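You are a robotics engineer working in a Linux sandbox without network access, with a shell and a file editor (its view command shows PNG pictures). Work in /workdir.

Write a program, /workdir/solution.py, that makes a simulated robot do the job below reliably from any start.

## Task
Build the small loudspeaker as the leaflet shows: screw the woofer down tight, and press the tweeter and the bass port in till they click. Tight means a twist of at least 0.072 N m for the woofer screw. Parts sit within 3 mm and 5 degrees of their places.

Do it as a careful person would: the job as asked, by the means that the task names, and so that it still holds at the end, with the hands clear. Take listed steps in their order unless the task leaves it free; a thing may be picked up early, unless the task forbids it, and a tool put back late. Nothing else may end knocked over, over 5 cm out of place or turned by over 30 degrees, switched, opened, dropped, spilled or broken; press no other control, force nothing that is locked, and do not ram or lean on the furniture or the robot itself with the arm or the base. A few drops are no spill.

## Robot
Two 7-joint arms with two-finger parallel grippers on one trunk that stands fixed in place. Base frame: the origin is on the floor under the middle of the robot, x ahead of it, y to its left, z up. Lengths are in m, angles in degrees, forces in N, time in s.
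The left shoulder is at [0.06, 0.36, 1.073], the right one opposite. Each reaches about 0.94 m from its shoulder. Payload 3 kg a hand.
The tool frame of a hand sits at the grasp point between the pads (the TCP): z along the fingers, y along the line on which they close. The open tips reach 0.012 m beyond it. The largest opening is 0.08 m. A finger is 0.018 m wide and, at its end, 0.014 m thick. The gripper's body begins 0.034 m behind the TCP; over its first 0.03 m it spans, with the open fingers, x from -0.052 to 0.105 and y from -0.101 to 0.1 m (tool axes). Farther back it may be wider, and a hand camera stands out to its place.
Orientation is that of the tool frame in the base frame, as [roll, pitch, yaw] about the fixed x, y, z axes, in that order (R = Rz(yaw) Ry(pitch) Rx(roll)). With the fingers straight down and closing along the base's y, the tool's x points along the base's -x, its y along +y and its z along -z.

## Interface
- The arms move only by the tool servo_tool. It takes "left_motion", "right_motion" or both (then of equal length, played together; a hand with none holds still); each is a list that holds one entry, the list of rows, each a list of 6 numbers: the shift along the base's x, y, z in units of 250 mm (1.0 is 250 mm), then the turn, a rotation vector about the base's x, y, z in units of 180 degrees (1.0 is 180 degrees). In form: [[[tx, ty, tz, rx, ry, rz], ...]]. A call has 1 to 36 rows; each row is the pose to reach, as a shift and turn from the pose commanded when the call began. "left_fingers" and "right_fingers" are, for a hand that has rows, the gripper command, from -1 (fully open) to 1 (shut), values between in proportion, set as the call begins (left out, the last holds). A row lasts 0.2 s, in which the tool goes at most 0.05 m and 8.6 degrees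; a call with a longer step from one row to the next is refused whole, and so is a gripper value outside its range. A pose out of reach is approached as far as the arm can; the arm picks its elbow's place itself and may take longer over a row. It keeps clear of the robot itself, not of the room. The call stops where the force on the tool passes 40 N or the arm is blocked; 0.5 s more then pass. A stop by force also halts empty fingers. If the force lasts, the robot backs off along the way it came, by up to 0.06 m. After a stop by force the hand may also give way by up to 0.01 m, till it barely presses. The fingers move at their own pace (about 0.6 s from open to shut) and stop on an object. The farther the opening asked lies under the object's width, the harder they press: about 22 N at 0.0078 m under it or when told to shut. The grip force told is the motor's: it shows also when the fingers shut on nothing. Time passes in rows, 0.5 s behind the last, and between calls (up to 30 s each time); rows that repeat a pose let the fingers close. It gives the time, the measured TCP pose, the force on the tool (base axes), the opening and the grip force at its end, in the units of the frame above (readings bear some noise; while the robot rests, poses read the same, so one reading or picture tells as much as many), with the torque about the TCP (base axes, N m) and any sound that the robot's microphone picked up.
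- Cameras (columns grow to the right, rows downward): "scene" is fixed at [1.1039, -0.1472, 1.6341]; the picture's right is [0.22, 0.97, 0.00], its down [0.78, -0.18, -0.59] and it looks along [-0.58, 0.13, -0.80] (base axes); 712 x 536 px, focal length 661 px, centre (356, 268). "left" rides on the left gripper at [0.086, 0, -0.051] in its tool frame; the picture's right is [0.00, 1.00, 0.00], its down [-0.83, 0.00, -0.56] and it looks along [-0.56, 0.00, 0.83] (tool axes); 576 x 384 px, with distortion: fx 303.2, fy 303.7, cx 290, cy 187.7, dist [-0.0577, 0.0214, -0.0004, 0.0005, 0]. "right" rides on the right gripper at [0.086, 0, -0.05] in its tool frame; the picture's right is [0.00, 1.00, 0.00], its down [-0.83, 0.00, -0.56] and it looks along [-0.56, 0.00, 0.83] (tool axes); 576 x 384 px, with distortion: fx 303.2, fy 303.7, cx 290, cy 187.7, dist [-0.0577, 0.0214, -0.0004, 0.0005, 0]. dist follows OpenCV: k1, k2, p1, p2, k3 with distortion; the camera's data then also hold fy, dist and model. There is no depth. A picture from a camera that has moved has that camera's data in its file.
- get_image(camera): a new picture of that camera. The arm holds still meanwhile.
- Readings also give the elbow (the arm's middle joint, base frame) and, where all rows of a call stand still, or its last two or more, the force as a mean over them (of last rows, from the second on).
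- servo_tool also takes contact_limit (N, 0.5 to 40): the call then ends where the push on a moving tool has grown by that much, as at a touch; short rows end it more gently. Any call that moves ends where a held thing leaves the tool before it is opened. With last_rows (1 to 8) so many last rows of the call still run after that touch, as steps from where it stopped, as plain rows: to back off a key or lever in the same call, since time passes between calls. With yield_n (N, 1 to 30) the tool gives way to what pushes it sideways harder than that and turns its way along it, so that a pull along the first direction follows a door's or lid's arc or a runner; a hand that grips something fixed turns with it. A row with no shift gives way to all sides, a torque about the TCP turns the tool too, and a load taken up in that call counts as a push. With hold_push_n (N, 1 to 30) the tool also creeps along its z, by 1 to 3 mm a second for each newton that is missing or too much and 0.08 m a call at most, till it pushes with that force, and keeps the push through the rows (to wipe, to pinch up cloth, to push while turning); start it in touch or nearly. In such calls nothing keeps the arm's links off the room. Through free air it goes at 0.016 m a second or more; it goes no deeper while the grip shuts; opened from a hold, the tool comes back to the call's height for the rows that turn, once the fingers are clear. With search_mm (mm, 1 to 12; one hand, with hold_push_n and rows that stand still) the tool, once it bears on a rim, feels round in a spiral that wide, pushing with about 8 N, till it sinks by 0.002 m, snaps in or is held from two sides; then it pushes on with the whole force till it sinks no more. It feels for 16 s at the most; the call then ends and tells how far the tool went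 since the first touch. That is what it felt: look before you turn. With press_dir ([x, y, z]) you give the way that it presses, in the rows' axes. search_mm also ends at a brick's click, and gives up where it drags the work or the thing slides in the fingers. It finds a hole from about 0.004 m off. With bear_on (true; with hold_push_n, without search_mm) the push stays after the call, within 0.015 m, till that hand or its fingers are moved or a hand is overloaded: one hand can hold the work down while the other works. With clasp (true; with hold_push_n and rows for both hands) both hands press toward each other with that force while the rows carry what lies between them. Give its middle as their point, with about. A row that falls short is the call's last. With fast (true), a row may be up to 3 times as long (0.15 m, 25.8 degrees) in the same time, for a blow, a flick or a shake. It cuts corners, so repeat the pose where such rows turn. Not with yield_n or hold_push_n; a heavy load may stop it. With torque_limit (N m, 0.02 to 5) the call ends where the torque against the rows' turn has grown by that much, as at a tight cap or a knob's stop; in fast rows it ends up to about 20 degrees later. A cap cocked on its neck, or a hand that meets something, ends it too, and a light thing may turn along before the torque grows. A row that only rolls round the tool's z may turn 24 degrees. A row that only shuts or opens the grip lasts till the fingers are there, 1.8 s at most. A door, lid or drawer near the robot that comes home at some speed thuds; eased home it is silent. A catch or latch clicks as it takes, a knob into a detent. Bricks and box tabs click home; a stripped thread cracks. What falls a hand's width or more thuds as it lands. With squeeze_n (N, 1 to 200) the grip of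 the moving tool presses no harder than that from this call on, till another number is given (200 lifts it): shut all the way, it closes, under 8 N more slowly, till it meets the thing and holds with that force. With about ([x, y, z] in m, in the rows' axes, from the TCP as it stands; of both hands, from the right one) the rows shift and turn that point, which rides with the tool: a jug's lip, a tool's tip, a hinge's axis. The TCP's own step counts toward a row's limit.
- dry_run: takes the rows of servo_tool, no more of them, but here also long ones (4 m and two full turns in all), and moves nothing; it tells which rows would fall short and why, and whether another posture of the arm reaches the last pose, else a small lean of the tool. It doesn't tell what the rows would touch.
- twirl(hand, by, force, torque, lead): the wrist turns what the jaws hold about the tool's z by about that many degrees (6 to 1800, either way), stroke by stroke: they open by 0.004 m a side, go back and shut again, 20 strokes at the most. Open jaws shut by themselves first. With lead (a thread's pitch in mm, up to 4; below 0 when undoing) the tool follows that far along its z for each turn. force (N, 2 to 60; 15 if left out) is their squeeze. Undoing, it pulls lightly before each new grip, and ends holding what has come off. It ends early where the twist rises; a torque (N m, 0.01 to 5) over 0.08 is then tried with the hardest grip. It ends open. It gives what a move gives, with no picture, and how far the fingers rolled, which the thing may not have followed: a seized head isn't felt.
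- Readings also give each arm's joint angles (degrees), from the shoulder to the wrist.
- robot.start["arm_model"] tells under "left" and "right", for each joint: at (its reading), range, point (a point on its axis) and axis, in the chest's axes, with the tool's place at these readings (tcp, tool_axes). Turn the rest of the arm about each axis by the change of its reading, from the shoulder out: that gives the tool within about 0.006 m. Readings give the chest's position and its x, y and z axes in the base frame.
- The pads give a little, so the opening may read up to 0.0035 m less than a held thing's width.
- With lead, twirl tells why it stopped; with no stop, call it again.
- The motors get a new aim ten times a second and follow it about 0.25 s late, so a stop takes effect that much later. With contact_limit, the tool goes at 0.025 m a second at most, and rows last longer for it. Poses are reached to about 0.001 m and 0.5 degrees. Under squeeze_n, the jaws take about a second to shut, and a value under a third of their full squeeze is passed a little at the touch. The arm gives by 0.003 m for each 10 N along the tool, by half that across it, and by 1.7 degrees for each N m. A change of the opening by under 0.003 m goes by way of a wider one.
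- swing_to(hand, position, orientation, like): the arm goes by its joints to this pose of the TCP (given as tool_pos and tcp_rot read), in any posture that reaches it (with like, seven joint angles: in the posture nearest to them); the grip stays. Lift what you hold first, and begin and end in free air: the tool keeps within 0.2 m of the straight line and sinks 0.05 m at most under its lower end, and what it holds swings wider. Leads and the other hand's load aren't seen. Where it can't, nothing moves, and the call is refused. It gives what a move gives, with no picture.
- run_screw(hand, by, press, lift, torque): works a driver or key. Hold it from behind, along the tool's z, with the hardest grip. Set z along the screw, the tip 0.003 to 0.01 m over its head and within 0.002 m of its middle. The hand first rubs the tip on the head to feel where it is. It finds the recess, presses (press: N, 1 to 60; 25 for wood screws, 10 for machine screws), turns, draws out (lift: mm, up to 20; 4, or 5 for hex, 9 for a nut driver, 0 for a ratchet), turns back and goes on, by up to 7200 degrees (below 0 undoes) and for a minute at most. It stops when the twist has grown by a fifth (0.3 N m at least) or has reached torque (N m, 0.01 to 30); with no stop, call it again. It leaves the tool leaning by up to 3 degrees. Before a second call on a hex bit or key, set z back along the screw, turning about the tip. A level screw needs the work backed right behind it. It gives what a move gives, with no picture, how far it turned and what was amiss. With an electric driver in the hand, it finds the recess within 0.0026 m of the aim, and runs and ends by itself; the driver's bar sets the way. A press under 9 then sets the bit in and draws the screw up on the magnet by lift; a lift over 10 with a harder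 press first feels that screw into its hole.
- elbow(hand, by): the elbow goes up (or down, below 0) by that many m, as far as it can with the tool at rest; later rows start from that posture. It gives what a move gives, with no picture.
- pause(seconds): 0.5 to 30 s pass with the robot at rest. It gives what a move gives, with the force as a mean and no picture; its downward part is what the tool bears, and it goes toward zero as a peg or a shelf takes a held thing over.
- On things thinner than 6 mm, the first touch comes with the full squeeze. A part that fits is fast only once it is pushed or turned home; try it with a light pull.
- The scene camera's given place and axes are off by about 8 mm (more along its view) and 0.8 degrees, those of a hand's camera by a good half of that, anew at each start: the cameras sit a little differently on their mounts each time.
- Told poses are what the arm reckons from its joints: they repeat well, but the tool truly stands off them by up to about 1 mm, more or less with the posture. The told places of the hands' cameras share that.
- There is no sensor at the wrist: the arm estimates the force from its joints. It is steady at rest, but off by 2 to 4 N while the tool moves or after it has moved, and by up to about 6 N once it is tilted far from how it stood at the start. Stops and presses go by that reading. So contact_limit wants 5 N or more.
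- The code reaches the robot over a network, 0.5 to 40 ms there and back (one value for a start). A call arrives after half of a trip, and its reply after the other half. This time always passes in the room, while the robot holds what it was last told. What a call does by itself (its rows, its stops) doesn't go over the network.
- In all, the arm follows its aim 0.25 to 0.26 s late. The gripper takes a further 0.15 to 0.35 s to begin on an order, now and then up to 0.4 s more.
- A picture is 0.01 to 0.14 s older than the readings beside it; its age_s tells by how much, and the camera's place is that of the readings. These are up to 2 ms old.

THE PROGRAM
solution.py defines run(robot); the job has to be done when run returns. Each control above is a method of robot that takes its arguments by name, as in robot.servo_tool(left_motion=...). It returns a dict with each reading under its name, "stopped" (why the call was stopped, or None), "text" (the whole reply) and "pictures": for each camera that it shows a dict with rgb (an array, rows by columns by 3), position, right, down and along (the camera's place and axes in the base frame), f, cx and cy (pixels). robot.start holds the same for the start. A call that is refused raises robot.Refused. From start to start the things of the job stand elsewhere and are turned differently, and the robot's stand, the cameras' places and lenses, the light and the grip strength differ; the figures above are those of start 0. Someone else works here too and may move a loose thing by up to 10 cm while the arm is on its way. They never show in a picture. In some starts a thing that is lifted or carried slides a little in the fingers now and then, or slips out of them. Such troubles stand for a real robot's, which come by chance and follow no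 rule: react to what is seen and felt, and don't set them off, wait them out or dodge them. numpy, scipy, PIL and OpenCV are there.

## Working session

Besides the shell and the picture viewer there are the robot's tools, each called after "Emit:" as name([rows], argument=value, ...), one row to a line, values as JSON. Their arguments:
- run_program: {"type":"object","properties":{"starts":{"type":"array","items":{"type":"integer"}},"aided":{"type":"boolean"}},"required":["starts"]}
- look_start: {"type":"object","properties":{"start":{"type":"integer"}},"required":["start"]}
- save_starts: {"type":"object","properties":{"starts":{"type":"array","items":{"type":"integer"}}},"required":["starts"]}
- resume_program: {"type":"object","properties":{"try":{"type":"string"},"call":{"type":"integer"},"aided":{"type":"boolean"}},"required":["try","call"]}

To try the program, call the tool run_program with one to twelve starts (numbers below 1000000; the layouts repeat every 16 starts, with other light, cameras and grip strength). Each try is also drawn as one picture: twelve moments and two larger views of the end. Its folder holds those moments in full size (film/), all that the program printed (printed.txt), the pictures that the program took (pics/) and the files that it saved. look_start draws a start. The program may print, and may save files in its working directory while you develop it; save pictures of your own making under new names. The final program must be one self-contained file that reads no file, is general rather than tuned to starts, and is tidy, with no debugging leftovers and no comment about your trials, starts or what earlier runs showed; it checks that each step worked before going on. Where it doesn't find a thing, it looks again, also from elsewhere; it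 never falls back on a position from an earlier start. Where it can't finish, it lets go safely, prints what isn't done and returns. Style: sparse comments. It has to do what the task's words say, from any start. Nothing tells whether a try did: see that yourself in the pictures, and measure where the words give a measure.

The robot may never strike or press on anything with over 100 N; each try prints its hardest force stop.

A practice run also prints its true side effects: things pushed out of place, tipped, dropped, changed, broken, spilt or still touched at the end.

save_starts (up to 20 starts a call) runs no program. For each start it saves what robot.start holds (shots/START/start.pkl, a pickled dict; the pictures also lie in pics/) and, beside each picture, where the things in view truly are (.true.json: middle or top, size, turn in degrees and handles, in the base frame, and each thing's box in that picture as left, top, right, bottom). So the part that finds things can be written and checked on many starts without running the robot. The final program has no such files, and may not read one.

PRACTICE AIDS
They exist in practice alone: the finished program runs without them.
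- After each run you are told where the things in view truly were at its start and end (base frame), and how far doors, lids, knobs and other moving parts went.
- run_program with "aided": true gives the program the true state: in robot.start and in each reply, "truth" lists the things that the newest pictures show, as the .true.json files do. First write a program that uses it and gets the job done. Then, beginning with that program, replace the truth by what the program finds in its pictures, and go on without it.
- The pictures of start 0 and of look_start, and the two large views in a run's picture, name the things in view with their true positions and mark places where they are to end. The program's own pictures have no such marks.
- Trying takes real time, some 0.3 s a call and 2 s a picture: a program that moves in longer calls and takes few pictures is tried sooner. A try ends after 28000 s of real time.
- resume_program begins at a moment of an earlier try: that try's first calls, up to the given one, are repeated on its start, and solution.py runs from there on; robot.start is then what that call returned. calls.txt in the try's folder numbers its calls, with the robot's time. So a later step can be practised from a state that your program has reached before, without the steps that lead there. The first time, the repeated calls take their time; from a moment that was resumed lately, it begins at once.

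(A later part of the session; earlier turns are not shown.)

View /workdir/runs/076_start200/film.png

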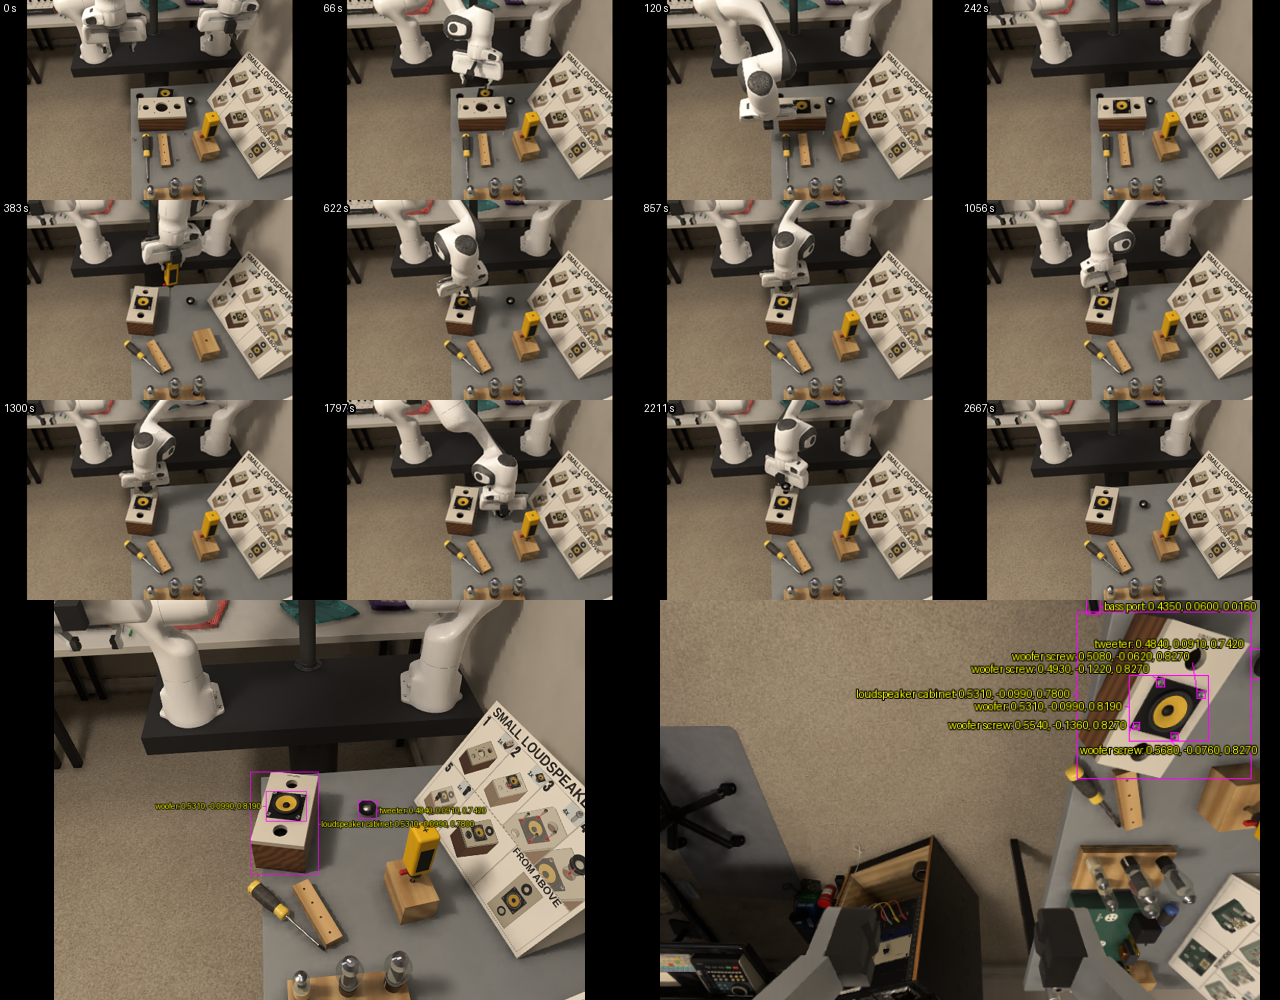

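```bash
cd /workdir && for r in 006_start0 009_start0 012_start1 013_start1 017_start1 018_start1 020_start2; do echo "=== $r"; grep -n -i "run_screw\|turned\|recess\|amiss\|clutch\|stall" runs/$r/printed.txt | cut -c1-420 | head -8; done; ls runs | head -30 | tr '\n' ' '
```

```text
=== 006_start0
11:   >> ['turned: 0.0', 'stopped: the bit has found no recess']
=== 009_start0
22:   >> ['turned: 0.0', 'stopped: the bit has found no recess']
=== 012_start1
4:   >> ['turned: 0.0', 'stopped: the bit has found no recess']
=== 013_start1
9:   >> ['stops so far: 1, the hardest at 40 N', 'stopped: the force on the tool passed its limit at 40 N (the readings are from after the stop); the commanded pose is now the measured one', 'turned: 0.0']
=== 017_start1
2:driven t 76.3 [0.5851, -0.0438, 1.0276] [179.8, 0.2, 160.7] F [1.4, 0.7, -2.6] T [0.02, 0.25, 0.16] ['stops so far: 1, the hardest at 40 N', 'stopped: the force on the tool passed its limit at 40 N (the readings are from after the stop); the commanded pose is now the meas', 'turned: 0.0']
=== 018_start1
4:driven t 78.3 [0.5848, -0.0429, 1.0391] [179.8, 0.9, 120.0] F [1.7, 0.6, -4.5] T [-0.05, 0.23, 0.25] ['stops so far: 1, the hardest at 40 N', 'stopped: the force on the tool passed its limit at 40 N (the readings are from after the stop); the commanded pose is now the meas', 'turned: 0.0']
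=== 020_start2
6:picked t 112.0 [0.6021, -0.1314, 0.9447] [-179.8, -0.1, -125.3] F [-0.3, 0.9, -3.8] T [-0.1, -0.11, 0.01] ['turned: 0.0', 'stopped: the bit has found no recess']
002_start1 003_start0 004_start0 005_start0 006_start0 007_start0 008_start0 009_start0 010_start1 011_start1 012_start1 013_start1 014_start1 015_start1 016_start1 017_start1 018_start1 019_start0 020_start2 021_start1 022_start1 023_start1 024_start3 025_start1 026_start1 027_start0 028_start0 029_start0 030_start1 030_start2 
```

```bash
cd /workdir && for r in 013_start1 014_start1 015_start1 016_start1 017_start1 018_start1 021_start1 022_start1; do echo "=== $r"; tail -22 runs/$r/solution.py | cut -c1-220; echo "--"; cut -c1-200 runs/$r/printed.txt | head -24; done 2>&1 | head -230
```

```text
=== 013_start1
def shift(b,h,d,n=1,hold=0,**kw):
    rows=[list(np.r_[np.array(d)*k/n/0.25,0,0,0]) for k in range(1,n+1)]; rows+=[rows[-1]]*hold
    return b.upd(b.r.servo_tool(**{h+'_motion':[rows]},**kw))
def near(o,p,names=('woofer screw','shaft')):
    for t in o.get('truth',[]):
        if any(t['name'].endswith(n) for n in names) and np.linalg.norm(np.array(t['centre'][:2])-p[:2])<0.03: print('    ',t['name'][-6:],t['centre'],t.get('yaw'),t.get('tilt'),t.get('pivot',''),t.get('now',''))
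def tr(o,names=('woofer','screw','electric','cabinet')):
    for t in o.get('truth',[]):
        if any(n in t['name'] for n in names) and 'block' not in t['name'] and not t['name'].startswith('cross'): print('    ',t['name'],t['centre'],t.get('yaw'),t.get('tilt'),t.get('pivot',''),t.get('axis',''))
def said(o): print('   >>',[l for l in o['text'].split('\n') if not l.startswith(('left_','left joints','right_','chest','t:','right joints'))])
def run(robot):
    b=Bot(robot); h='right'
    H=np.array([0.5862,-0.0425])
    b.move(h,[0.719,-0.137,0.90],tool(90)); b.move(h,[*H,0.89],tool(90)); b.move(h,[*H,0.864],tool(90)); b.move(h,[*H,0.864],tool(90)); b.pic(h,'s_hole'); near(b.last,H); b.show(h)
    b.move(h,[*H,0.846],tool(90),step=0.002,contact_limit=5); b.show(h); b.pic(h,'s_in'); near(b.last,H)
    b.grip(h,0.02,6); b.move(h,[*H,0.89],tool(90)); b.pic(h,'s_left'); near(b.last,H)
    b.move(h,[0.6,-0.3,0.95],tool(90)); b.move('right',*look_at([*H,0.85],0.36,90,-40)); 
    h='left'; D=np.array([0.722,0.127])
    b.move(h,[*D,1.03],tool(-9)); b.move(h,[*D,0.93],tool(-9),step=0.02); b.grip(h,0,6); b.move(h,[*D,1.09],step=0.02)
    H=np.array([0.586,-0.0435])
    b.move(h,[*H,1.09],tool(-20)); b.move(h,[*H,1.046],tool(-20)); b.move(h,[*H,1.046],tool(-20)); b.pic(h,'d_over'); b.pic('right','d_over_s'); near(b.last,H)
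    o=b.upd(robot.run_screw(hand=h,by=3600,press=15,lift=4,torque=0.1)); said(o); b.show(h,'driven'); b.pic(h,'d_pick'); b.pic('right','d_pick_s'); near(b.last,H)
--
      screw [0.587, -0.044, 0.847] -67.0 1  
 t 30.3 pos [0.5871, -0.043, 0.8637] rot [179.7, 0.2, -90.3] F [-1.1, 1.4, 1.9] T [-0.34, -0.21, -0.11] w 0.0078 34.2 q [6.7, 30.4, 25.3, 112.3, -18.5, 41.5, -46.7]
   >> ["stopped in row 8 (right hand): the force on the tool changed by as much as was asked; the commanded pose now lies on the row's line, as far along as the tool got"]
 t 32.5 pos [0.5863, -0.0426, 0.854] rot [-179.9, -0.1, -90.2] F [-2.8, 0.8, 1.2] T [-0.25, -0.29, 0.02] w 0.0078 34.1 q [7.5, 31.3, 24.5, 112.5, -19.7, 40.3, -45.8]
      screw [0.586, -0.043, 0.837] -67.0 1  
      screw [0.586, -0.043, 0.832] -67.0 0  
      screw [0.586, -0.043, 0.832] -67.0 0  
      shaft [0.587, -0.043, 0.902] None None [0.587, -0.042, 0.853] -0.0
   >> ['stops so far: 1, the hardest at 40 N', 'stopped: the force on the tool passed its limit at 40 N (the readings are from after the stop); the commanded pose is now the measured one', 'turned: 0.
driven t 76.0 pos [0.5846, -0.0439, 1.0275] rot [-179.9, 0.4, 161.7] F [1.4, 0.4, -2.3] T [0.05, 0.17, 0.25] w 0.0418 34.5 q [24.2, 22.4, 15.6, 95.5, -6.7, 62.6, 23.4]
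      screw [0.584, -0.044, 0.827] -164.0 0  
      shaft [0.585, -0.043, 0.885] None None [0.585, -0.043, 0.836] -2797.9
=== 014_start1
def look_at(target,dist,yaw,pitch):
    R=tool(yaw,pitch)
    along=R@np.array([-0.56,0,0.83])
    return np.array(target)-dist*along-R@np.array([0.086,0,-0.05]),R
def shift(b,h,d,n=1,hold=0,**kw):
    rows=[list(np.r_[np.array(d)*k/n/0.25,0,0,0]) for k in range(1,n+1)]; rows+=[rows[-1]]*hold
    return b.upd(b.r.servo_tool(**{h+'_motion':[rows]},**kw))
def near(o,p,names=('woofer screw','shaft')):
    for t in o.get('truth',[]):
        if any(t['name'].endswith(n) for n in names) and np.linalg.norm(np.array(t['centre'][:2])-p[:2])<0.03: print('    ',t['name'][-6:],t['centre'],t.get('yaw'),t.get('tilt'),t.get('pivot',''),t.get('now',''))
def tr(o,names=('woofer','screw','electric','cabinet')):
    for t in o.get('truth',[]):
        if any(n in t['name'] for n in names) and 'block' not in t['name'] and not t['name'].startswith('cross'): print('    ',t['name'],t['centre'],t.get('yaw'),t.get('tilt'),t.get('pivot',''),t.get('axis',''))
def said(o): print('   >>',[l for l in o['text'].split('\n') if not l.startswith(('left_','left joints','right_','chest','t:','right joints'))])
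def run(robot):
    b=Bot(robot); h='left'
    H=np.array([0.586,-0.043])
    b.move(h,[0.5856,-0.0438,1.040],tool(-20)); b.show(h); b.pic('right'); near(b.last,H)
    o=shift(b,h,[0,0,-0.012],8,contact_limit=5); b.show(h); said(o); b.pic('right'); near(b.last,H)
    for k in range(7):
        o=shift(b,h,[0,0,0],5,hold_push_n=12); b.show(h,k); said(o); b.pic('right',f'dr{k}'); near(b.last,H)
    shift(b,h,[0,0,0.02],4); b.pic('right','up'); near(b.last,H)
--
 t 50.8 pos [0.5862, -0.0435, 1.04] rot [179.8, 0.1, 160.0] F [0.5, 0.9, -0.6] T [0.03, 0.06, 0.25] w 0.0418 33.6 q [24.0, 22.2, 15.9, 93.8, -6.8, 64.9, 21.6]
      screw [0.586, -0.043, 0.832] -70.0 0  
      shaft [0.587, -0.042, 0.895] None None [0.587, -0.042, 0.846] -0.0
 t 52.9 pos [0.5854, -0.0444, 1.0335] rot [179.9, 0.0, 159.9] F [0.3, -0.3, -0.6] T [-0.19, 0.17, 0.06] w 0.0418 33.4 q [24.0, 22.5, 15.9, 94.4, -6.8, 64.0, 21.6]
   >> ["stopped in row 7 (left hand): the force on the tool changed by as much as was asked; the commanded pose now lies on the row's line, as far along as the tool got"]
      screw [0.586, -0.043, 0.832] -70.0 0  
      shaft [0.586, -0.043, 0.889] None None [0.586, -0.043, 0.84] -0.0
0 t 54.4 pos [0.5853, -0.044, 1.0326] rot [-180.0, 0.1, 160.0] F [-0.4, 0.6, 7.2] T [-0.05, 0.1, 0.22] w 0.0418 34.3 q [24.0, 22.5, 15.9, 94.5, -6.7, 63.8, 21.6]
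   >> []
      screw [0.586, -0.043, 0.831] -14.0 0  
      shaft [0.586, -0.043, 0.888] None None [0.586, -0.043, 0.839] -304.8
1 t 56.0 pos [0.5854, -0.0441, 1.0316] rot [179.9, 0.0, 160.0] F [-0.7, 0.4, 6.8] T [0.05, 0.22, 0.15] w 0.0418 33.9 q [24.0, 22.6, 15.8, 94.4, -6.8, 63.9, 21.7]
   >> []
      screw [0.586, -0.043, 0.83] -159.0 0  
      shaft [0.586, -0.043, 0.887] None None [0.586, -0.043, 0.838] -811.0
2 t 57.6 pos [0.5854, -0.0441, 1.0304] rot [-180.0, 0.1, 160.0] F [-0.1, 1.6, 6.9] T [-0.04, 0.25, 0.2] w 0.0418 34.4 q [24.0, 22.7, 15.8, 94.6, -6.8, 63.6, 21.7]
   >> []
      screw [0.586, -0.043, 0.829] 13.0 0  
      shaft [0.586, -0.043, 0.886] None None [0.586, -0.043, 0.837] -1360.5
3 t 59.2 pos [0.5855, -0.0441, 1.029] rot [-180.0, 0.0, 160.0] F [1.0, 2.4, 8.3] T [-0.06, 0.27, 0.3] w 0.0418 33.9 q [24.0, 22.8, 15.8, 94.6, -6.8, 63.5, 21.7]
   >> []
      screw [0.586, -0.043, 0.827] 131.0 0  
      shaft [0.586, -0.043, 0.884] None None [0.586, -0.043, 0.835] -1963.8
4 t 60.8 pos [0.5857, -0.0438, 1.0286] rot [180.0, 0.4, 160.0] F [1.0, 0.3, 8.8] T [-0.05, 0.41, 0.08] w 0.0418 34.8 q [24.0, 22.6, 15.8, 95.1, -6.9, 62.9, 21.8]
=== 015_start1
def shift(b,h,d,n=1,hold=0,**kw):
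    rows=[list(np.r_[np.array(d)*k/n/0.25,0,0,0]) for k in range(1,n+1)]; rows+=[rows[-1]]*hold
    return b.upd(b.r.servo_tool(**{h+'_motion':[rows]},**kw))
def near(o,p,names=('woofer screw','shaft')):
    for t in o.get('truth',[]):
        if any(t['name'].endswith(n) for n in names) and np.linalg.norm(np.array(t['centre'][:2])-p[:2])<0.03: print('    ',t['name'][-6:],t['centre'],t.get('yaw'),t.get('tilt'),t.get('pivot',''),t.get('now',''))
def tr(o,names=('woofer','screw','electric','cabinet')):
    for t in o.get('truth',[]):
        if any(n in t['name'] for n in names) and 'block' not in t['name'] and not t['name'].startswith('cross'): print('    ',t['name'],t['centre'],t.get('yaw'),t.get('tilt'),t.get('pivot',''),t.get('axis',''))
def said(o): print('   >>',[l for l in o['text'].split('\n') if not l.startswith(('left_','left joints','right_','chest','t:','right joints'))])
def brief(b,h,tag=''):
    l=b.last; print(tag,'t',l['t'],l[h+'_tool_pos'],l[h+'_tcp_rot'],'F',l[h+'_wrist_force'],'T',l[h+'_ft_torque'],[x[:70] for x in l['text'].split('\n') if not x.startswith(('left_','left joints','right_','chest','t:','r
def run(robot):
    b=Bot(robot); h='left'
    H=np.array([0.586,-0.043])
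    for k in range(4):
        o=shift(b,h,[0,0,0],3,hold_push_n=25); brief(b,h,k); b.pic('right'); near(b.last,H)
        if o['stopped']: break
    for k in range(5):
        o=b.upd(robot.pause(seconds=0.5)); brief(b,h,k)
    b.pic('right'); near(b.last,H)
    shift(b,h,[0,0,0.02],4); brief(b,h); b.pic('right','up'); near(b.last,H)
--
0 t 57.2 [0.5859, -0.0443, 1.0299] [-180.0, -0.1, 160.0] F [-2.0, 1.9, 19.1] T [0.15, 0.5, 0.22] []
      screw [0.586, -0.043, 0.828] -145.0 0  
      shaft [0.586, -0.043, 0.885] None None [0.586, -0.043, 0.836] -1518.5
1 t 58.4 [0.5864, -0.0442, 1.0272] [-180.0, 0.4, 160.6] F [0.8, 1.4, 18.2] T [0.14, 0.32, 0.64] []
      screw [0.586, -0.043, 0.827] -135.0 0  
      shaft [0.586, -0.043, 0.883] None None [0.586, -0.043, 0.834] -2290.6
2 t 59.7 [0.5867, -0.0451, 1.0271] [179.9, 0.8, 160.1] F [2.1, 0.9, -0.6] T [-0.23, -0.14, 0.21] ['stops so far: 1, the hardest at 40 N', 'stopped in row 3 (left hand): the force on the tool passed it
      screw [0.586, -0.043, 0.827] -158.0 0  
      shaft [0.586, -0.043, 0.884] None None [0.586, -0.043, 0.835] -2546.7
0 t 60.8 [0.5866, -0.0448, 1.0264] [179.9, 0.8, 160.0] F [2.3, 1.5, -1.0] T [-0.11, 0.32, 0.17] ['stops so far: 1, the hardest at 40 N']
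1 t 61.8 [0.5866, -0.0448, 1.0263] [179.9, 0.8, 160.0] F [2.1, 1.6, -1.1] T [-0.12, 0.3, 0.16] ['stops so far: 1, the hardest at 40 N']
2 t 62.8 [0.5866, -0.0448, 1.0263] [179.9, 0.8, 160.0] F [2.1, 1.4, -1.6] T [-0.15, 0.27, 0.18] ['stops so far: 1, the hardest at 40 N']
3 t 63.9 [0.5867, -0.0447, 1.0263] [179.9, 0.8, 160.0] F [1.7, 1.4, -1.4] T [-0.11, 0.28, 0.18] ['stops so far: 1, the hardest at 40 N']
4 t 64.9 [0.5866, -0.0448, 1.0263] [179.9, 0.8, 160.0] F [1.6, 1.5, -1.3] T [-0.09, 0.26, 0.19] ['stops so far: 1, the hardest at 40 N']
      screw [0.586, -0.043, 0.827] -158.0 0  
      shaft [0.586, -0.043, 0.883] None None [0.586, -0.043, 0.834] -2563.3
 t 66.3 [0.5866, -0.0449, 1.0461] [-180.0, 0.8, 160.1] F [0.7, 0.7, -4.3] T [-0.05, 0.11, 0.01] ['stops so far: 1, the hardest at 40 N']
      screw [0.586, -0.043, 0.827] -158.0 0  
      shaft [0.586, -0.044, 0.903] None None [0.586, -0.043, 0.854] -2563.3
=== 016_start1
def look_at(target,dist,yaw,pitch):
    R=tool(yaw,pitch)
    along=R@np.array([-0.56,0,0.83])
    return np.array(target)-dist*along-R@np.array([0.086,0,-0.05]),R
def shift(b,h,d,n=1,hold=0,**kw):
    rows=[list(np.r_[np.array(d)*k/n/0.25,0,0,0]) for k in range(1,n+1)]; rows+=[rows[-1]]*hold
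    return b.upd(b.r.servo_tool(**{h+'_motion':[rows]},**kw))
def near(o,p,names=('woofer screw','shaft')):
    for t in o.get('truth',[]):
        if any(t['name'].endswith(n) for n in names) and np.linalg.norm(np.array(t['centre'][:2])-p[:2])<0.03: print('    ',t['name'][-6:],t['centre'],t.get('yaw'),t.get('tilt'),t.get('pivot',''),t.get('now',''))
def tr(o,names=('woofer','screw','electric','cabinet')):
    for t in o.get('truth',[]):
        if any(n in t['name'] for n in names) and 'block' not in t['name'] and not t['name'].startswith('cross'): print('    ',t['name'],t['centre'],t.get('yaw'),t.get('tilt'),t.get('pivot',''),t.get('axis',''))
def said(o): print('   >>',[l for l in o['text'].split('\n') if not l.startswith(('left_','left joints','right_','chest','t:','right joints'))])
def brief(b,h,tag=''):
    l=b.last; print(tag,'t',l['t'],l[h+'_tool_pos'],l[h+'_tcp_rot'],'F',l[h+'_wrist_force'],'T',l[h+'_ft_torque'],[x[:130] for x in l['text'].split('\n') if not x.startswith(('left_','left joints','right_','chest','t:','
def run(robot):
    b=Bot(robot); h='left'
    H=np.array([0.586,-0.043])
    b.move(h,[0.5856,-0.0438,1.040],tool(-20)); brief(b,h)
    o=b.upd(robot.run_screw(hand=h,by=3600,press=10)); brief(b,h,'driven'); b.pic('right','d_pick_s'); near(b.last,H)
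    shift(b,h,[0,0,0.02],4); brief(b,h); b.pic('right','up'); near(b.last,H)
--
 t 50.8 [0.5856, -0.0439, 1.0401] [179.8, 0.1, 160.0] F [0.7, 1.0, -0.5] T [0.08, 0.09, 0.27] []
Traceback (most recent call last):
  File "solution.py", line 60, in run
    o=b.upd(robot.run_screw(hand=h,by=3600,press=10)); brief(b,h,'driven'); b.pic('right','d_pick_s'); near(b.last,H)
            ~~~~~~~~~~~~~~~^^^^^^^^^^^^^^^^^^^^^^^^^
Refused: null is not a number from 0 to 20
=== 017_start1
def look_at(target,dist,yaw,pitch):
    R=tool(yaw,pitch)
    along=R@np.array([-0.56,0,0.83])
    return np.array(target)-dist*along-R@np.array([0.086,0,-0.05]),R
def shift(b,h,d,n=1,hold=0,**kw):
    rows=[list(np.r_[np.array(d)*k/n/0.25,0,0,0]) for k in range(1,n+1)]; rows+=[rows[-1]]*hold
    return b.upd(b.r.servo_tool(**{h+'_motion':[rows]},**kw))
def near(o,p,names=('woofer screw','shaft')):
    for t in o.get('truth',[]):
        if any(t['name'].endswith(n) for n in names) and np.linalg.norm(np.array(t['centre'][:2])-p[:2])<0.03: print('    ',t['name'][-6:],t['centre'],t.get('yaw'),t.get('tilt'),t.get('pivot',''),t.get('now',''))
def tr(o,names=('woofer','screw','electric','cabinet')):
    for t in o.get('truth',[]):
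        if any(n in t['name'] for n in names) and 'block' not in t['name'] and not t['name'].startswith('cross'): print('    ',t['name'],t['centre'],t.get('yaw'),t.get('tilt'),t.get('pivot',''),t.get('axis',''))
def said(o): print('   >>',[l for l in o['text'].split('\n') if not l.startswith(('left_','left joints','right_','chest','t:','right joints'))])
def brief(b,h,tag=''):
    l=b.last; print(tag,'t',l['t'],l[h+'_tool_pos'],l[h+'_tcp_rot'],'F',l[h+'_wrist_force'],'T',l[h+'_ft_torque'],[x[:130] for x in l['text'].split('\n') if not x.startswith(('left_','left joints','right_','chest','t:','
def run(robot):
    b=Bot(robot); h='left'
    H=np.array([0.586,-0.043])
    b.move(h,[0.5856,-0.0438,1.040],tool(-20)); brief(b,h)
    o=b.upd(robot.run_screw(hand=h,by=7200,press=12,lift=0,torque=0.15)); brief(b,h,'driven'); b.pic('right','d_pick_s'); near(b.last,H)
    shift(b,h,[0,0,0.02],4); brief(b,h); b.pic('right','up'); near(b.last,H)
--
 t 50.8 [0.5856, -0.0439, 1.0401] [179.8, 0.1, 160.0] F [0.7, 1.0, -0.5] T [0.08, 0.09, 0.27] []
driven t 76.3 [0.5851, -0.0438, 1.0276] [179.8, 0.2, 160.7] F [1.4, 0.7, -2.6] T [0.02, 0.25, 0.16] ['stops so far: 1, the hardest at 40 N', 'stopped: the force on the tool passed its limit at 40 N (t
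      screw [0.586, -0.043, 0.827] -160.0 0  
      shaft [0.586, -0.043, 0.885] None None [0.586, -0.043, 0.836] -2826.1
 t 77.7 [0.5851, -0.0439, 1.0472] [179.8, 0.1, 160.7] F [1.0, 0.6, -3.5] T [0.12, 0.12, 0.15] ['stops so far: 1, the hardest at 40 N']
      screw [0.586, -0.043, 0.827] -160.0 0  
      shaft [0.586, -0.043, 0.905] None None [0.586, -0.043, 0.856] -2826.1
=== 018_start1
    R=tool(yaw,pitch)
    along=R@np.array([-0.56,0,0.83])
    return np.array(target)-dist*along-R@np.array([0.086,0,-0.05]),R
def shift(b,h,d,n=1,hold=0,**kw):
    rows=[list(np.r_[np.array(d)*k/n/0.25,0,0,0]) for k in range(1,n+1)]; rows+=[rows[-1]]*hold
    return b.upd(b.r.servo_tool(**{h+'_motion':[rows]},**kw))
def near(o,p,names=('woofer screw','shaft')):
    for t in o.get('truth',[]):
        if any(t['name'].endswith(n) for n in names) and np.linalg.norm(np.array(t['centre'][:2])-p[:2])<0.03: print('    ',t['name'][-6:],t['centre'],t.get('yaw'),t.get('tilt'),t.get('pivot',''),t.get('now',''))
def tr(o,names=('woofer','screw','electric','cabinet')):
    for t in o.get('truth',[]):
        if any(n in t['name'] for n in names) and 'block' not in t['name'] and not t['name'].startswith('cross'): print('    ',t['name'],t['centre'],t.get('yaw'),t.get('tilt'),t.get('pivot',''),t.get('axis',''))
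def said(o): print('   >>',[l for l in o['text'].split('\n') if not l.startswith(('left_','left joints','right_','chest','t:','right joints'))])
def brief(b,h,tag=''):
    l=b.last; print(tag,'t',l['t'],l[h+'_tool_pos'],l[h+'_tcp_rot'],'F',l[h+'_wrist_force'],'T',l[h+'_ft_torque'],[x[:130] for x in l['text'].split('\n') if not x.startswith(('left_','left joints','right_','chest','t:','
def run(robot):
    b=Bot(robot)
    h='left'; D=np.array([0.722,0.127])
    b.move(h,[*D,1.03],tool(-99)); b.move(h,[*D,0.942],tool(-99),step=0.02); b.move(h,[*D,0.942],tool(-99)); b.grip(h,0,8,squeeze_n=200); b.show(h); b.move(h,[*D,1.10],step=0.02)
    H=np.array([0.586,-0.0432])
    b.move(h,[*H,1.10],tool(-60)); b.move(h,[*H,1.056],tool(-60)); b.move(h,[*H,1.054],tool(-60)); b.pic(h,'d_over'); b.pic('right','d_over_s'); near(b.last,H)
    o=b.upd(robot.run_screw(hand=h,by=3600,press=20,lift=4,torque=0.2)); brief(b,h,'driven'); b.pic('right','d_pick_s'); near(b.last,H)
--
 t 47.1 pos [0.7222, 0.1273, 0.9419] rot [-179.5, 0.1, 80.9] F [1.6, 0.8, 1.1] T [-0.03, 0.01, 0.07] w 0.0418 34.1 q [8.3, 35.4, 13.8, 87.8, -9.1, 58.4, -74.7]
      screw [0.586, -0.043, 0.832] -67.0 0  
      shaft [0.586, -0.043, 0.898] None None [0.587, -0.042, 0.849] -0.0
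driven t 78.3 [0.5848, -0.0429, 1.0391] [179.8, 0.9, 120.0] F [1.7, 0.6, -4.5] T [-0.05, 0.23, 0.25] ['stops so far: 1, the hardest at 40 N', 'stopped: the force on the tool passed its limit at 40 N (
      screw [0.586, -0.043, 0.827] -169.0 0  
      shaft [0.586, -0.043, 0.883] None None [0.586, -0.043, 0.834] -2455.0
=== 021_start1
def near(o,p,names=('woofer screw','shaft')):
    for t in o.get('truth',[]):
```

```bash
cd /workdir && ls -la --time-style=full-iso runs/076_start201 | grep -v "p0" ; ls -la --time-style=full-iso runs/076_start20[0-4]/{solution.py,film.png,p017.pkl,p018.pkl} | awk '{print $7,$9}'; cat src/d3_search.py src/d4_bench.py
```

```text
total 12760
drwxr-xr-x   4 agent agent    4096 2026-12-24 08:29:11.565997097 +0000 .
drwxr-xr-x 159 agent agent    4096 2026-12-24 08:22:44.025980752 +0000 ..
-rw-r--r--   1 agent agent     805 1970-01-01 00:00:00.000000000 +0000 calls.txt
drwxr-xr-x   2 agent agent    4096 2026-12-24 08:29:11.097997078 +0000 film
-rw-r--r--   1 agent agent 1501985 1970-01-01 00:00:00.000000000 +0000 film.png
-rw-r--r--   1 agent agent    4817 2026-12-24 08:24:46.573985920 +0000 log.txt
drwxr-xr-x   2 agent agent    4096 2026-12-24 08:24:46.505412479 +0000 pics
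-rw-r--r--   1 agent agent       0 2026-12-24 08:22:43.540508938 +0000 printed.txt
-rw-r--r--   1 agent agent  114845 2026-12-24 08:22:42.817338011 +0000 solution.py
00:00:00.000000000 runs/076_start200/film.png
08:24:14.239485441 runs/076_start200/p017.pkl
08:30:15.609999799 runs/076_start200/p018.pkl
08:22:21.313979794 runs/076_start200/solution.py
00:00:00.000000000 runs/076_start201/film.png
08:24:46.573985920 runs/076_start201/p017.pkl
08:22:42.817338011 runs/076_start201/solution.py
00:00:00.000000000 runs/076_start202/film.png
08:23:39.130576989 runs/076_start202/p017.pkl
08:29:33.959630482 runs/076_start202/p018.pkl
08:21:46.711215550 runs/076_start202/solution.py
00:00:00.000000000 runs/076_start203/film.png
08:24:46.550473901 runs/076_start203/p017.pkl
08:30:37.366015274 runs/076_start203/p018.pkl
08:22:44.039170795 runs/076_start203/solution.py
00:00:00.000000000 runs/076_start204/film.png
08:24:11.839504354 runs/076_start204/p017.pkl
08:30:22.958267849 runs/076_start204/p018.pkl
08:22:21.527787863 runs/076_start204/solution.py


# ---------------------------------------------------------------- searching the table

CELL = 2 * MM
FIELD = np.stack(np.meshgrid(np.arange(0.24, 1.06, CELL), np.arange(-0.3, 0.6, CELL), indexing='ij'), -1)
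TONES = np.c_[np.log(COLOURS[:, 0] + 0.05), 2 * COLOURS[:, 1] / (COLOURS[:, 0] + 0.1)]


@dataclass
class Rest:
    """A way to lie still: the height (mm) that shows best from above, the turn after which it looks the same,
    its tilt and its spin about its own axis."""
    height: float
    period: float = 360
    tilt: float = 0
    spin: float = 0


RESTS = {
    'cabinet': [Rest(100, 180)], 'leaflet': [Rest(0, 360, 60, 90)], 'stand': [Rest(70, 180)], 'rack': [Rest(27, 180)],
    'block': [Rest(24, 180), Rest(36, 180, 90, 90)], 'hand driver': [Rest(22, 360, 90)],
    'driver': [Rest(42, 360, 90, spin) for spin in (0, 180, -90)],
    'woofer': [Rest(38, 90), Rest(35, 360, 66), Rest(14, 90, 180)],
    'port': [Rest(60, 1), Rest(22, 360, 85), Rest(30, 1, 180)],
    'tweeter': [Rest(22, 1), Rest(24, 360, 68), Rest(14, 1, 180)],
    'screw': [Rest(18, 1), Rest(4, 360, 81), Rest(4, 1, 180)],
}


def level_at(height):
    return np.insert(FIELD, 2, height, axis=2)


def overhead(views, masks, height):
    """The views' mean tones on a level plane, against the table's and without what the masks hide; and where seen."""
    points = level_at(height)
    total, count = 0, 0
    for view, mask in zip(views, masks):
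        pixels = view.pixels(points)
        free = sample(mask, pixels)[..., None] * view.shows(pixels)[..., None]
        total, count = total + free * sample(view.tones, pixels), count + free
    tones = (total / count.clip(0.5))[count[..., 0] >= count.max() / 3]
    table = np.median(tones[tones[:, 1] <= np.percentile(tones[:, 1], 30)], 0)
    return np.float32((total - table * count) / (count + 0.3)), count[..., 0] > 0.5


def table_top(views, things):
    """Two opposite corners of the table, as far as it shows bare."""
    picture, seen = overhead(views, [view.mask(things) for view in views], TABLE)
    bright, warm, speck = np.moveaxis(picture, -1, 0)
    bare = seen & (np.abs(bright) < 0.3) & (np.abs(warm) < 0.04) & (speck < 0.003)
    points = FIELD[cv2.morphologyEx(np.uint8(bare), cv2.MORPH_OPEN, np.ones((7, 7))) > 0]
    if len(points) < 3000:
        raise Trouble('the table is not in sight')
    return np.percentile(points, [0.1, 99.9], axis=0)


def contrasts(tones):
    return np.tanh((tones - cv2.GaussianBlur(tones, (0, 0), 4)) * np.float32([5, 8]))


def from_above(thing, height):
    """Contrasts of a thing seen from above, round its centre, as far as they lie near a height."""
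    look = LOOKS[thing.kind]
    steps = span(look.radius + 6 * CELL, CELL)
    eye = centre(thing) + UP * 5
    depths, faces = look.cast((eye - thing.p) @ thing.R, (grid(steps, steps, (-5,)) + 1e-7) @ thing.R)
    hit = np.isfinite(depths).reshape(len(steps), -1)
    tones = (TONES[look.paints[faces]] - TONES[GREY]).reshape(*hit.shape, 2) * hit[..., None]
    sharp = np.abs(eye[2] - 5 * depths - height).reshape(hit.shape) < 0.04
    return contrasts(np.float32(tones)) * cv2.dilate(np.uint8(sharp), np.ones((11, 11)))[..., None]


def summits(score, count):
    tops = np.argwhere((score >= cv2.dilate(score, np.ones((13, 13)))) & (score > 0))
    return [tuple(top) for top in tops[np.argsort(-score[tuple(tops.T)])[:count]]]


def resting(kind, rest, level, spot=(0, 0)):
    """A thing at rest on a level, with its centre over a spot."""
    model = Thing(kind, np.zeros(3), turn(0, rest.tilt) @ turn(rest.spin))
    height = level - model.world(LOOKS[kind].edges[:, :3])[:, 2].min() * (kind != 'leaflet')
    return replace(model, p=np.r_[spot - centre(model)[:2], height])


def seeds(kind, rest, views, masks, level, region, count):
    """Poses in a region of the field where it looks most like a thing at rest on a level."""
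    model = resting(kind, rest, level)
    template = from_above(model, level + rest.height * MM)
    picture = overhead(views, masks, level + rest.height * MM)[0]
    size = len(template)
    yaws = np.arange(0, rest.period, min(15, 900 / size))
    if kind == 'screw':
        scores = (cv2.GaussianBlur(picture[..., 2], (0, 0), 1) - 1.5 * cv2.GaussianBlur(picture[..., 2], (0, 0), 9))[None]
    else:
        picture = contrasts(picture[..., :2])
        turned = [cv2.warpAffine(template, cv2.getRotationMatrix2D((size // 2,) * 2, yaw, 1), (size, size)) for yaw in yaws]
        scores = np.array([sum(cv2.filter2D(picture[..., i], -1, each[..., i], borderType=cv2.BORDER_CONSTANT)
                               for i in (0, 1)) for each in turned])
    for top in summits(scores.max(0) * region, count):
        yield model.carried(np.r_[FIELD[top], 0], turn(yaws[scores[:, top[0], top[1]].argmax()]))


def spun(thing, angle):
    return nudged(thing, spread_of(0, 0, 0, 0, 0, angle), centre(thing), np.eye(3))


def near(thing, views, others, reach, angles=(0,)):
    """The best fit within reach (mm) of a thing that rests, turned by one of the angles: (share, thing)."""
    steps = span(reach, max(1, reach / 10))
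    every = 1 + len(LOOKS[thing.kind].edges) // 150
    thing = best(slide(spun(thing, angle), views, others, changes_of(steps, steps), every=every) for angle in angles)[1]
    fit = refine(thing, views, others, spread_of(3, 3, 0, 0, 0, 5))
    # A fallen thing may lean on another; a screw on the table would then rather be fitted to its shadow.
    if thing.kind in GRIPS and not thing.upright and (thing.kind != 'screw' or thing.p[2] > TABLE + 0.08):
        fit = best([fit, refine(fit[1], views, others, spread_of(3, 3, 3, 8, 8, 8), width=5)], 0.06)
    return fit


def weighed(fit, views, known):
    """A fit counts less where little of the thing shows, and not at all inside another thing."""
    share, thing = fit
    seen = sum(len(Edges(view, thing, known)) for view in views)
    apart = clearance(as_balls(thing.surface()), known) > -(3.5 if thing.kind in GRIPS else 10) * MM
    return share * apart * seen / (seen + 50), thing


def stands(thing):
    return thing.upright and thing.p[2] < TABLE + 0.01


def ranked(fits):
    """The fits that do not overlap better ones, best first."""
    fits = sorted(fits, key=lambda fit: -fit[0] - 0.06 * stands(fit[1]))
    centres = [centre(thing)[:2] for _, thing in fits]
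    return [(share, thing) for i, (share, thing) in enumerate(fits)
            if all(length(centres[i] - other) > LOOKS[thing.kind].radius for other in centres[:i])]


def search(kind, views, known, level, region, count=1, fits=()):
    """Adds fits of a kind of thing, resting in any way on a level, till so many are good."""
    masks = [view.mask(known, level) for view in views]
    for rest in RESTS[kind]:
        fits = ranked(fits)
        if sum(share > SURE - 0.1 * (kind == 'screw' and stands(thing)) for share, thing in fits) >= count:
            break
        angles = (-3, 0, 3) if rest.period > 1 else (0,)
        if rest.tilt and rest.period > 1 and LOOKS[kind].radius < 0.06:
            angles = range(0, 360, 15)
        reach = 40 if kind == 'leaflet' else 10 if rest.tilt else 6
        fits += [weighed(near(seed, views, known, reach, angles), views, known)
                 for seed in seeds(kind, rest, views, masks, level, region, 2 + 3 * count)]
    return ranked(fits)


def glints(view, known, level):
    """Positive where a close view shows the fine contrasts of bare metal, negative where it is plain."""
    bright = view.tones[..., 0]
    power = cv2.GaussianBlur((bright - cv2.GaussianBlur(bright, (0, 0), 2.5)) ** 2, (0, 0), 1)
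    mask = view.mask(known, level)
    for thing in known:
        for pixel in Edges(view, thing, [other for other in known if other is not thing]).at:
            cv2.circle(mask, tuple(np.int32(pixel)), 7, 0, -1)
    return (power / (power + 0.04 ** 2) - 0.35) * mask


def covered(screw, views, images, shifts):
    """How much of the views' glints a screw covers (square cm) after each of some shifts."""
    total, middle = np.zeros(len(shifts)), centre(screw)
    for view, image in zip(views, images):
        canvas = np.zeros(image.shape, np.uint8)
        for solid in SOLIDS['screw']:
            cv2.fillConvexPoly(canvas, cv2.convexHull(np.int32(view.pixels(screw.world(solid.surface())).round())), 1)
        pixels = np.argwhere(canvas)[:, ::-1] + (view.pixels(middle + shifts) - view.pixels(middle))[:, None]
        if pixels.size:
            total += sample(image, pixels).sum(1) * (100 * length(middle - view.eye) / view.focal[0]) ** 2
    return total


def search_screw(views, known, level, spot):
    """The best fit of a screw that rests near a spot of a level, judged by its edges and by the glints that it covers."""
    images = [glints(view, known, level) for view in views]
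    standing, lying, on_head = (resting('screw', rest, level, spot) for rest in RESTS['screw'])
    groups = [[spun(lying, angle) for angle in range(first, first + 90, 10)] for first in range(0, 360, 90)]
    shifts, fits = grid(span(18, 1.5), span(18, 1.5), (0,)) * MM, []
    for group in [[standing], [on_head], *groups]:
        scores = np.array([covered(screw, views, images, shifts) for screw in group])
        pose, shift = np.unravel_index(scores.argmax(), scores.shape)
        start = replace(group[pose], p=group[pose].p + shifts[shift])
        share, screw = weighed(near(start, views, known, 2, (-8, 0, 8) if len(group) > 1 else (0,)), views, known)
        fits.append((share and share + 0.15 * covered(screw, views, images, np.zeros((1, 3)))[0] - 0.07, screw))
    return best(fits)


# ---------------------------------------------------------------- the map of the table

@dataclass(frozen=True)
class Seat:
    """A part's place in the cabinet (mm): its foot when home, how much higher it first rests, and the hole's mouth."""
    kind: str
    foot: tuple
    proud: float
    mouth: float

    def at(self, above=0.0):
        return np.add(self.foot, UP * above) * MM

    @property
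    def depth(self):
        return (self.mouth - self.foot[2] - self.proud) * MM


WOOFER = Seat('woofer', (0, 0, 66), 0, 100)
SCREWS = [Seat('screw', (x, y, 87), 5, 103) for x, y in ((-31, -31), (31, 31), (-31, 31), (31, -31))]
TWEETER = Seat('tweeter', (0, 67.5, 85), 1, 100)
PORT = Seat('port', (0, -67.5, 40), 1, 100)
SEATS = [WOOFER, *SCREWS, TWEETER, PORT]
HOLSTER = np.array([0, 0, 6]) * MM
LETTERING = np.array([0, -90, 100]) * MM
PARTS = ('woofer', 'port', 'tweeter', 'screw')
HEAVY = ('cabinet', 'stand')


class Bench:
    def __init__(self):
        self.things, self.doubts, self.misses = [], [], []
        self.filled, self.fast = set(), set()
        self.table = Thing('table', np.array([1.02, 0, TABLE]))
        self.corners, self.floor = None, np.zeros((0, 2), np.float32)

    def all(self, kind):
        return [thing for thing in self.things if thing.kind == kind]

    def one(self, kind):
        if not self.all(kind):
            raise Trouble('the %s is not in sight' % kind)
        return self.all(kind)[0]

    def lacking(self, kind, held):
        """How many parts of a kind are neither in the cabinet, nor on the map, nor among the held kinds."""
        empty = [seat for seat in SEATS if seat.kind == kind and seat not in self.filled]
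        return max(0, len(empty) - len(self.all(kind)) - held.count(kind))

    def rider(self, seat):
        cabinet = self.one('cabinet')
        return Thing(seat.kind, cabinet.world(seat.at(seat.proud * (seat not in self.fast))), cabinet.R)

    def train(self, base):
        """A heavy thing and what moves with it; the last of them is its handle."""
        return [base] + [driver for driver in self.all('driver') if base.kind == 'stand' and driver.upright]

    def slid(self, base, goal):
        return [replace(goal)] + [replace(thing, p=thing.p + goal.p - base.p) for thing in self.train(base)[1:]]

    def others(self, *without):
        """What may hide a thing or show behind it."""
        seats = [seat for seat in SEATS if seat in self.filled and seat not in without]
        return [thing for thing in self.things if thing.kind in LOOKS and thing not in without] + [
            self.rider(seat) for seat in seats]

    def obstacles(self, *without):
        """All but the table; the parts in the cabinet go with it."""
        seats = SEATS if any(thing.kind == 'cabinet' for thing in without) else ()
        return self.others(*without, *seats) + self.all('wall') + [thing for _, thing in self.doubts]

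    def room(self, points):
        """How far the points keep inside the part of the table that is in use."""
        return min(min(cv2.pointPolygonTest(self.floor, tuple(point), True) for point in points[:, :2]) + 0.025,
                   (points[:, :2] - self.corners[0]).min(), (self.corners[1] - points[:, :2]).min())

    def find_cabinet(self, views):
        riders = [self.rider(seat) for seat in self.filled]
        fits = [near(cabinet, views, riders, 8, (-3, 0, 3)) for cabinet in self.all('cabinet')]
        share, cabinet = best(search('cabinet', views, [], TABLE, 1, 1, fits) or [(0, None)])
        if share < LIKELY:
            raise Trouble('the cabinet is not in sight')
        ways = [refine(spun(cabinet, angle), views, riders, spread_of(3, 3, 3, 0, 0, 2)) for angle in (0, 180)]
        if self.filled:
            ways = [(thing.R[:, 0] @ self.one('cabinet').R[:, 0], thing) for _, thing in ways]
        cabinet = best(ways)[1]
        return replace(cabinet, p=np.r_[cabinet.p[:2], TABLE])

    def align(self, views):
        """Takes up each view's own small error by shifting it till the cabinet shows where the map has it."""
        cabinet = self.one('cabinet')
        for view in views:
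            share, seen = refine(cabinet, [view], self.others(cabinet), spread_of(3, 3, 0, 0, 0, 1), width=4)
            if share > SURE:
                view.eye = view.eye + cabinet.p - seen.p

    def map_large(self, views, held):
        """Finds all but the parts anew; held lists the kinds that are in a hand."""
        cabinet, before = self.find_cabinet(views), self.things
        self.things, self.doubts = [cabinet], []
        self.align(views)
        for kind in ('leaflet', 'stand', 'driver', 'block', 'rack', 'hand driver'):
            if kind in held:
                continue
            fits = [self.in_stand(views)] if kind == 'driver' and self.all('stand') else []
            if not fits or fits[0][0] < LIKELY:
                fits = search(kind, views, self.others(), TABLE, 1 if kind == 'leaflet' else self.on_table())
            self.things += [thing for share, thing in fits[:1] if share > LIKELY] or [
                thing for thing in before if thing.kind == kind and kind not in GRIPS]
            if kind == 'leaflet':
                self.corners = table_top(views, self.others())
        back = max([0.44] + [thing.bounds()[1][1] - 0.17 for thing in self.all('leaflet')])
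        self.things.append(Thing('wall', np.array([0, back + 0.07, TABLE])))

    def on_table(self):
        return ((FIELD > self.corners[0] - 0.005) & (FIELD < self.corners[1])).all(-1)

    def in_stand(self, views):
        stand = self.one('stand')
        return near(Thing('driver', stand.world(HOLSTER), stand.R), views, self.others(), 3, range(0, 360, 15))

    def search_part(self, kind, views, region, count, guesses):
        """Fits of parts on the table or on the cabinet, best first; one counts more that stands where it stood."""
        known = self.others()
        top = (self.one('cabinet').distance(level_at(TABLE + 0.01).reshape(-1, 3)) < 0).reshape(region.shape)
        fits = [weighed(near(guess, views, known, 3), views, known) for guess in guesses if guess.kind == kind]
        fits = [(share + 0.1 * (share > 0.2), thing) for share, thing in fits]
        for level, where in ((TABLE, region & ~top), (TABLE + 0.1, region & top)):
            fits = search(kind, views, known, level, where, count, fits)
        return [fit for fit in fits if (centre(fit[1])[:2] > self.corners[0] - 3 * MM).all()]

    def map_parts(self, views, before, held, sure):
        """Finds the loose parts; those that are not sure enough, and screws that have moved, become doubts."""
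        def plain(screw):
            return stands(screw) and (not len(self.floor) or any(length(screw.p - old.p) < 4 * MM for old in before))

        region = self.on_table() & (length(FIELD - self.one('cabinet').p[:2]) < 0.4)
        for kind in PARTS:
            count = self.lacking(kind, held)
            fits = self.search_part(kind, views, region, count, before)[:count + 5] if count else []
            self.things += [thing for share, thing in fits[:count] if share > sure and (kind != 'screw' or plain(thing))]
            if self.lacking(kind, held):
                self.doubts += [(share, thing) for share, thing in fits if share > 0.18 and thing not in self.things]
        outlines = [thing.outline()[:, :2] for thing in self.others()]
        self.floor = cv2.convexHull(np.float32(np.vstack([self.floor, *outlines])))[:, 0]

    def search_near(self, doubt, views):
        """The best fit, if any, that close views give at or near a doubtful part.

        It counts little on the cabinet's lettering and where the fingers have found nothing."""
        spot = centre(doubt)
        if doubt.kind == 'screw':
            fits = [search_screw(views, self.others(), TABLE + 0.1 * (spot[2] > TABLE + 0.08), spot[:2])]
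        else:
            fits = self.search_part(doubt.kind, views, length(FIELD - spot[:2]) < 0.02, 1, [])[:1]
        decoys = np.array([self.one('cabinet').world(LETTERING), *self.misses])
        return [(share if length(decoys - centre(thing)).min() > 0.017 else min(share, LIKELY + 0.01), thing)
                for share, thing in fits]

    def in_seat(self, seat, views):
        """How well a part shows at a seat, and where it is."""
        rider, others = self.rider(seat), self.others(seat)
        turns = [(0, 0, 0)]
        if seat is WOOFER:
            turns += [(0, 0, yaw) for yaw in span(42, 6)]
        elif seat in SCREWS and seat not in self.fast:
            turns += [turn(way) @ [12, 0, 0] for way in range(0, 360, 45)]
        starts = [nudged(rider, spread_of(0, 0, 0, *by), rider.world(UP * seat.depth), np.eye(3)) for by in turns]
        start = best([slide(start, views, others, changes_of(z=span(1))) for start in starts], 0.05)[1]
        return track(start, views, others, spread_of(0.7, 0.7, 1.5, 1, 1, 2), changes_of(z=range(-5, 11)))

    def check_seat(self, seat, views):
        """Notes whether a seat is filled; a part that sits askew in it counts as loose."""
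        share, part = self.in_seat(seat, views)
        rider = self.rider(seat)
        off = part.within(rider.p, rider.R)
        if share > (FAIR if seat in SCREWS and (len(views) > 1 or length(off.p) < 0.7 * MM) else SURE):
            beside = length(off.world(UP * seat.depth)[:2]) > 3 * MM
            if beside or off.p[2] > 3 * MM or seat is WOOFER and abs(off.yaw) > 2.5:
                self.things.append(part)
            else:
                self.filled.add(seat)

    def locate(self, views, thing, *held):
        """Brings the place of a thing that rests up to date."""
        turning = np.clip(np.degrees(1.5 * MM / LOOKS[thing.kind].radius), 2, 6)
        swivels = thing.kind == 'stand'
        changes = changes_of(span(7), span(7), yaw=span(9 * swivels, 3))
        starts = [thing] + [spun(thing, angle) for angle in (-16, 16, -32, 32) if swivels]
        share, seen = best([track(start, views, self.others(thing) + list(held), spread_of(1.5, 1.5, 0, 0, 0, turning),
                                  changes, (centre(thing), np.eye(3))) for start in starts], 0.1)
        if share < (FAINT if not thing.upright else LIKELY if thing.kind in ('screw', 'cabinet', 'port') else FAIR):
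            raise Trouble('the %s is not where it was seen' % thing.kind)
        thing.p, thing.R = seen.p, seen.R
```

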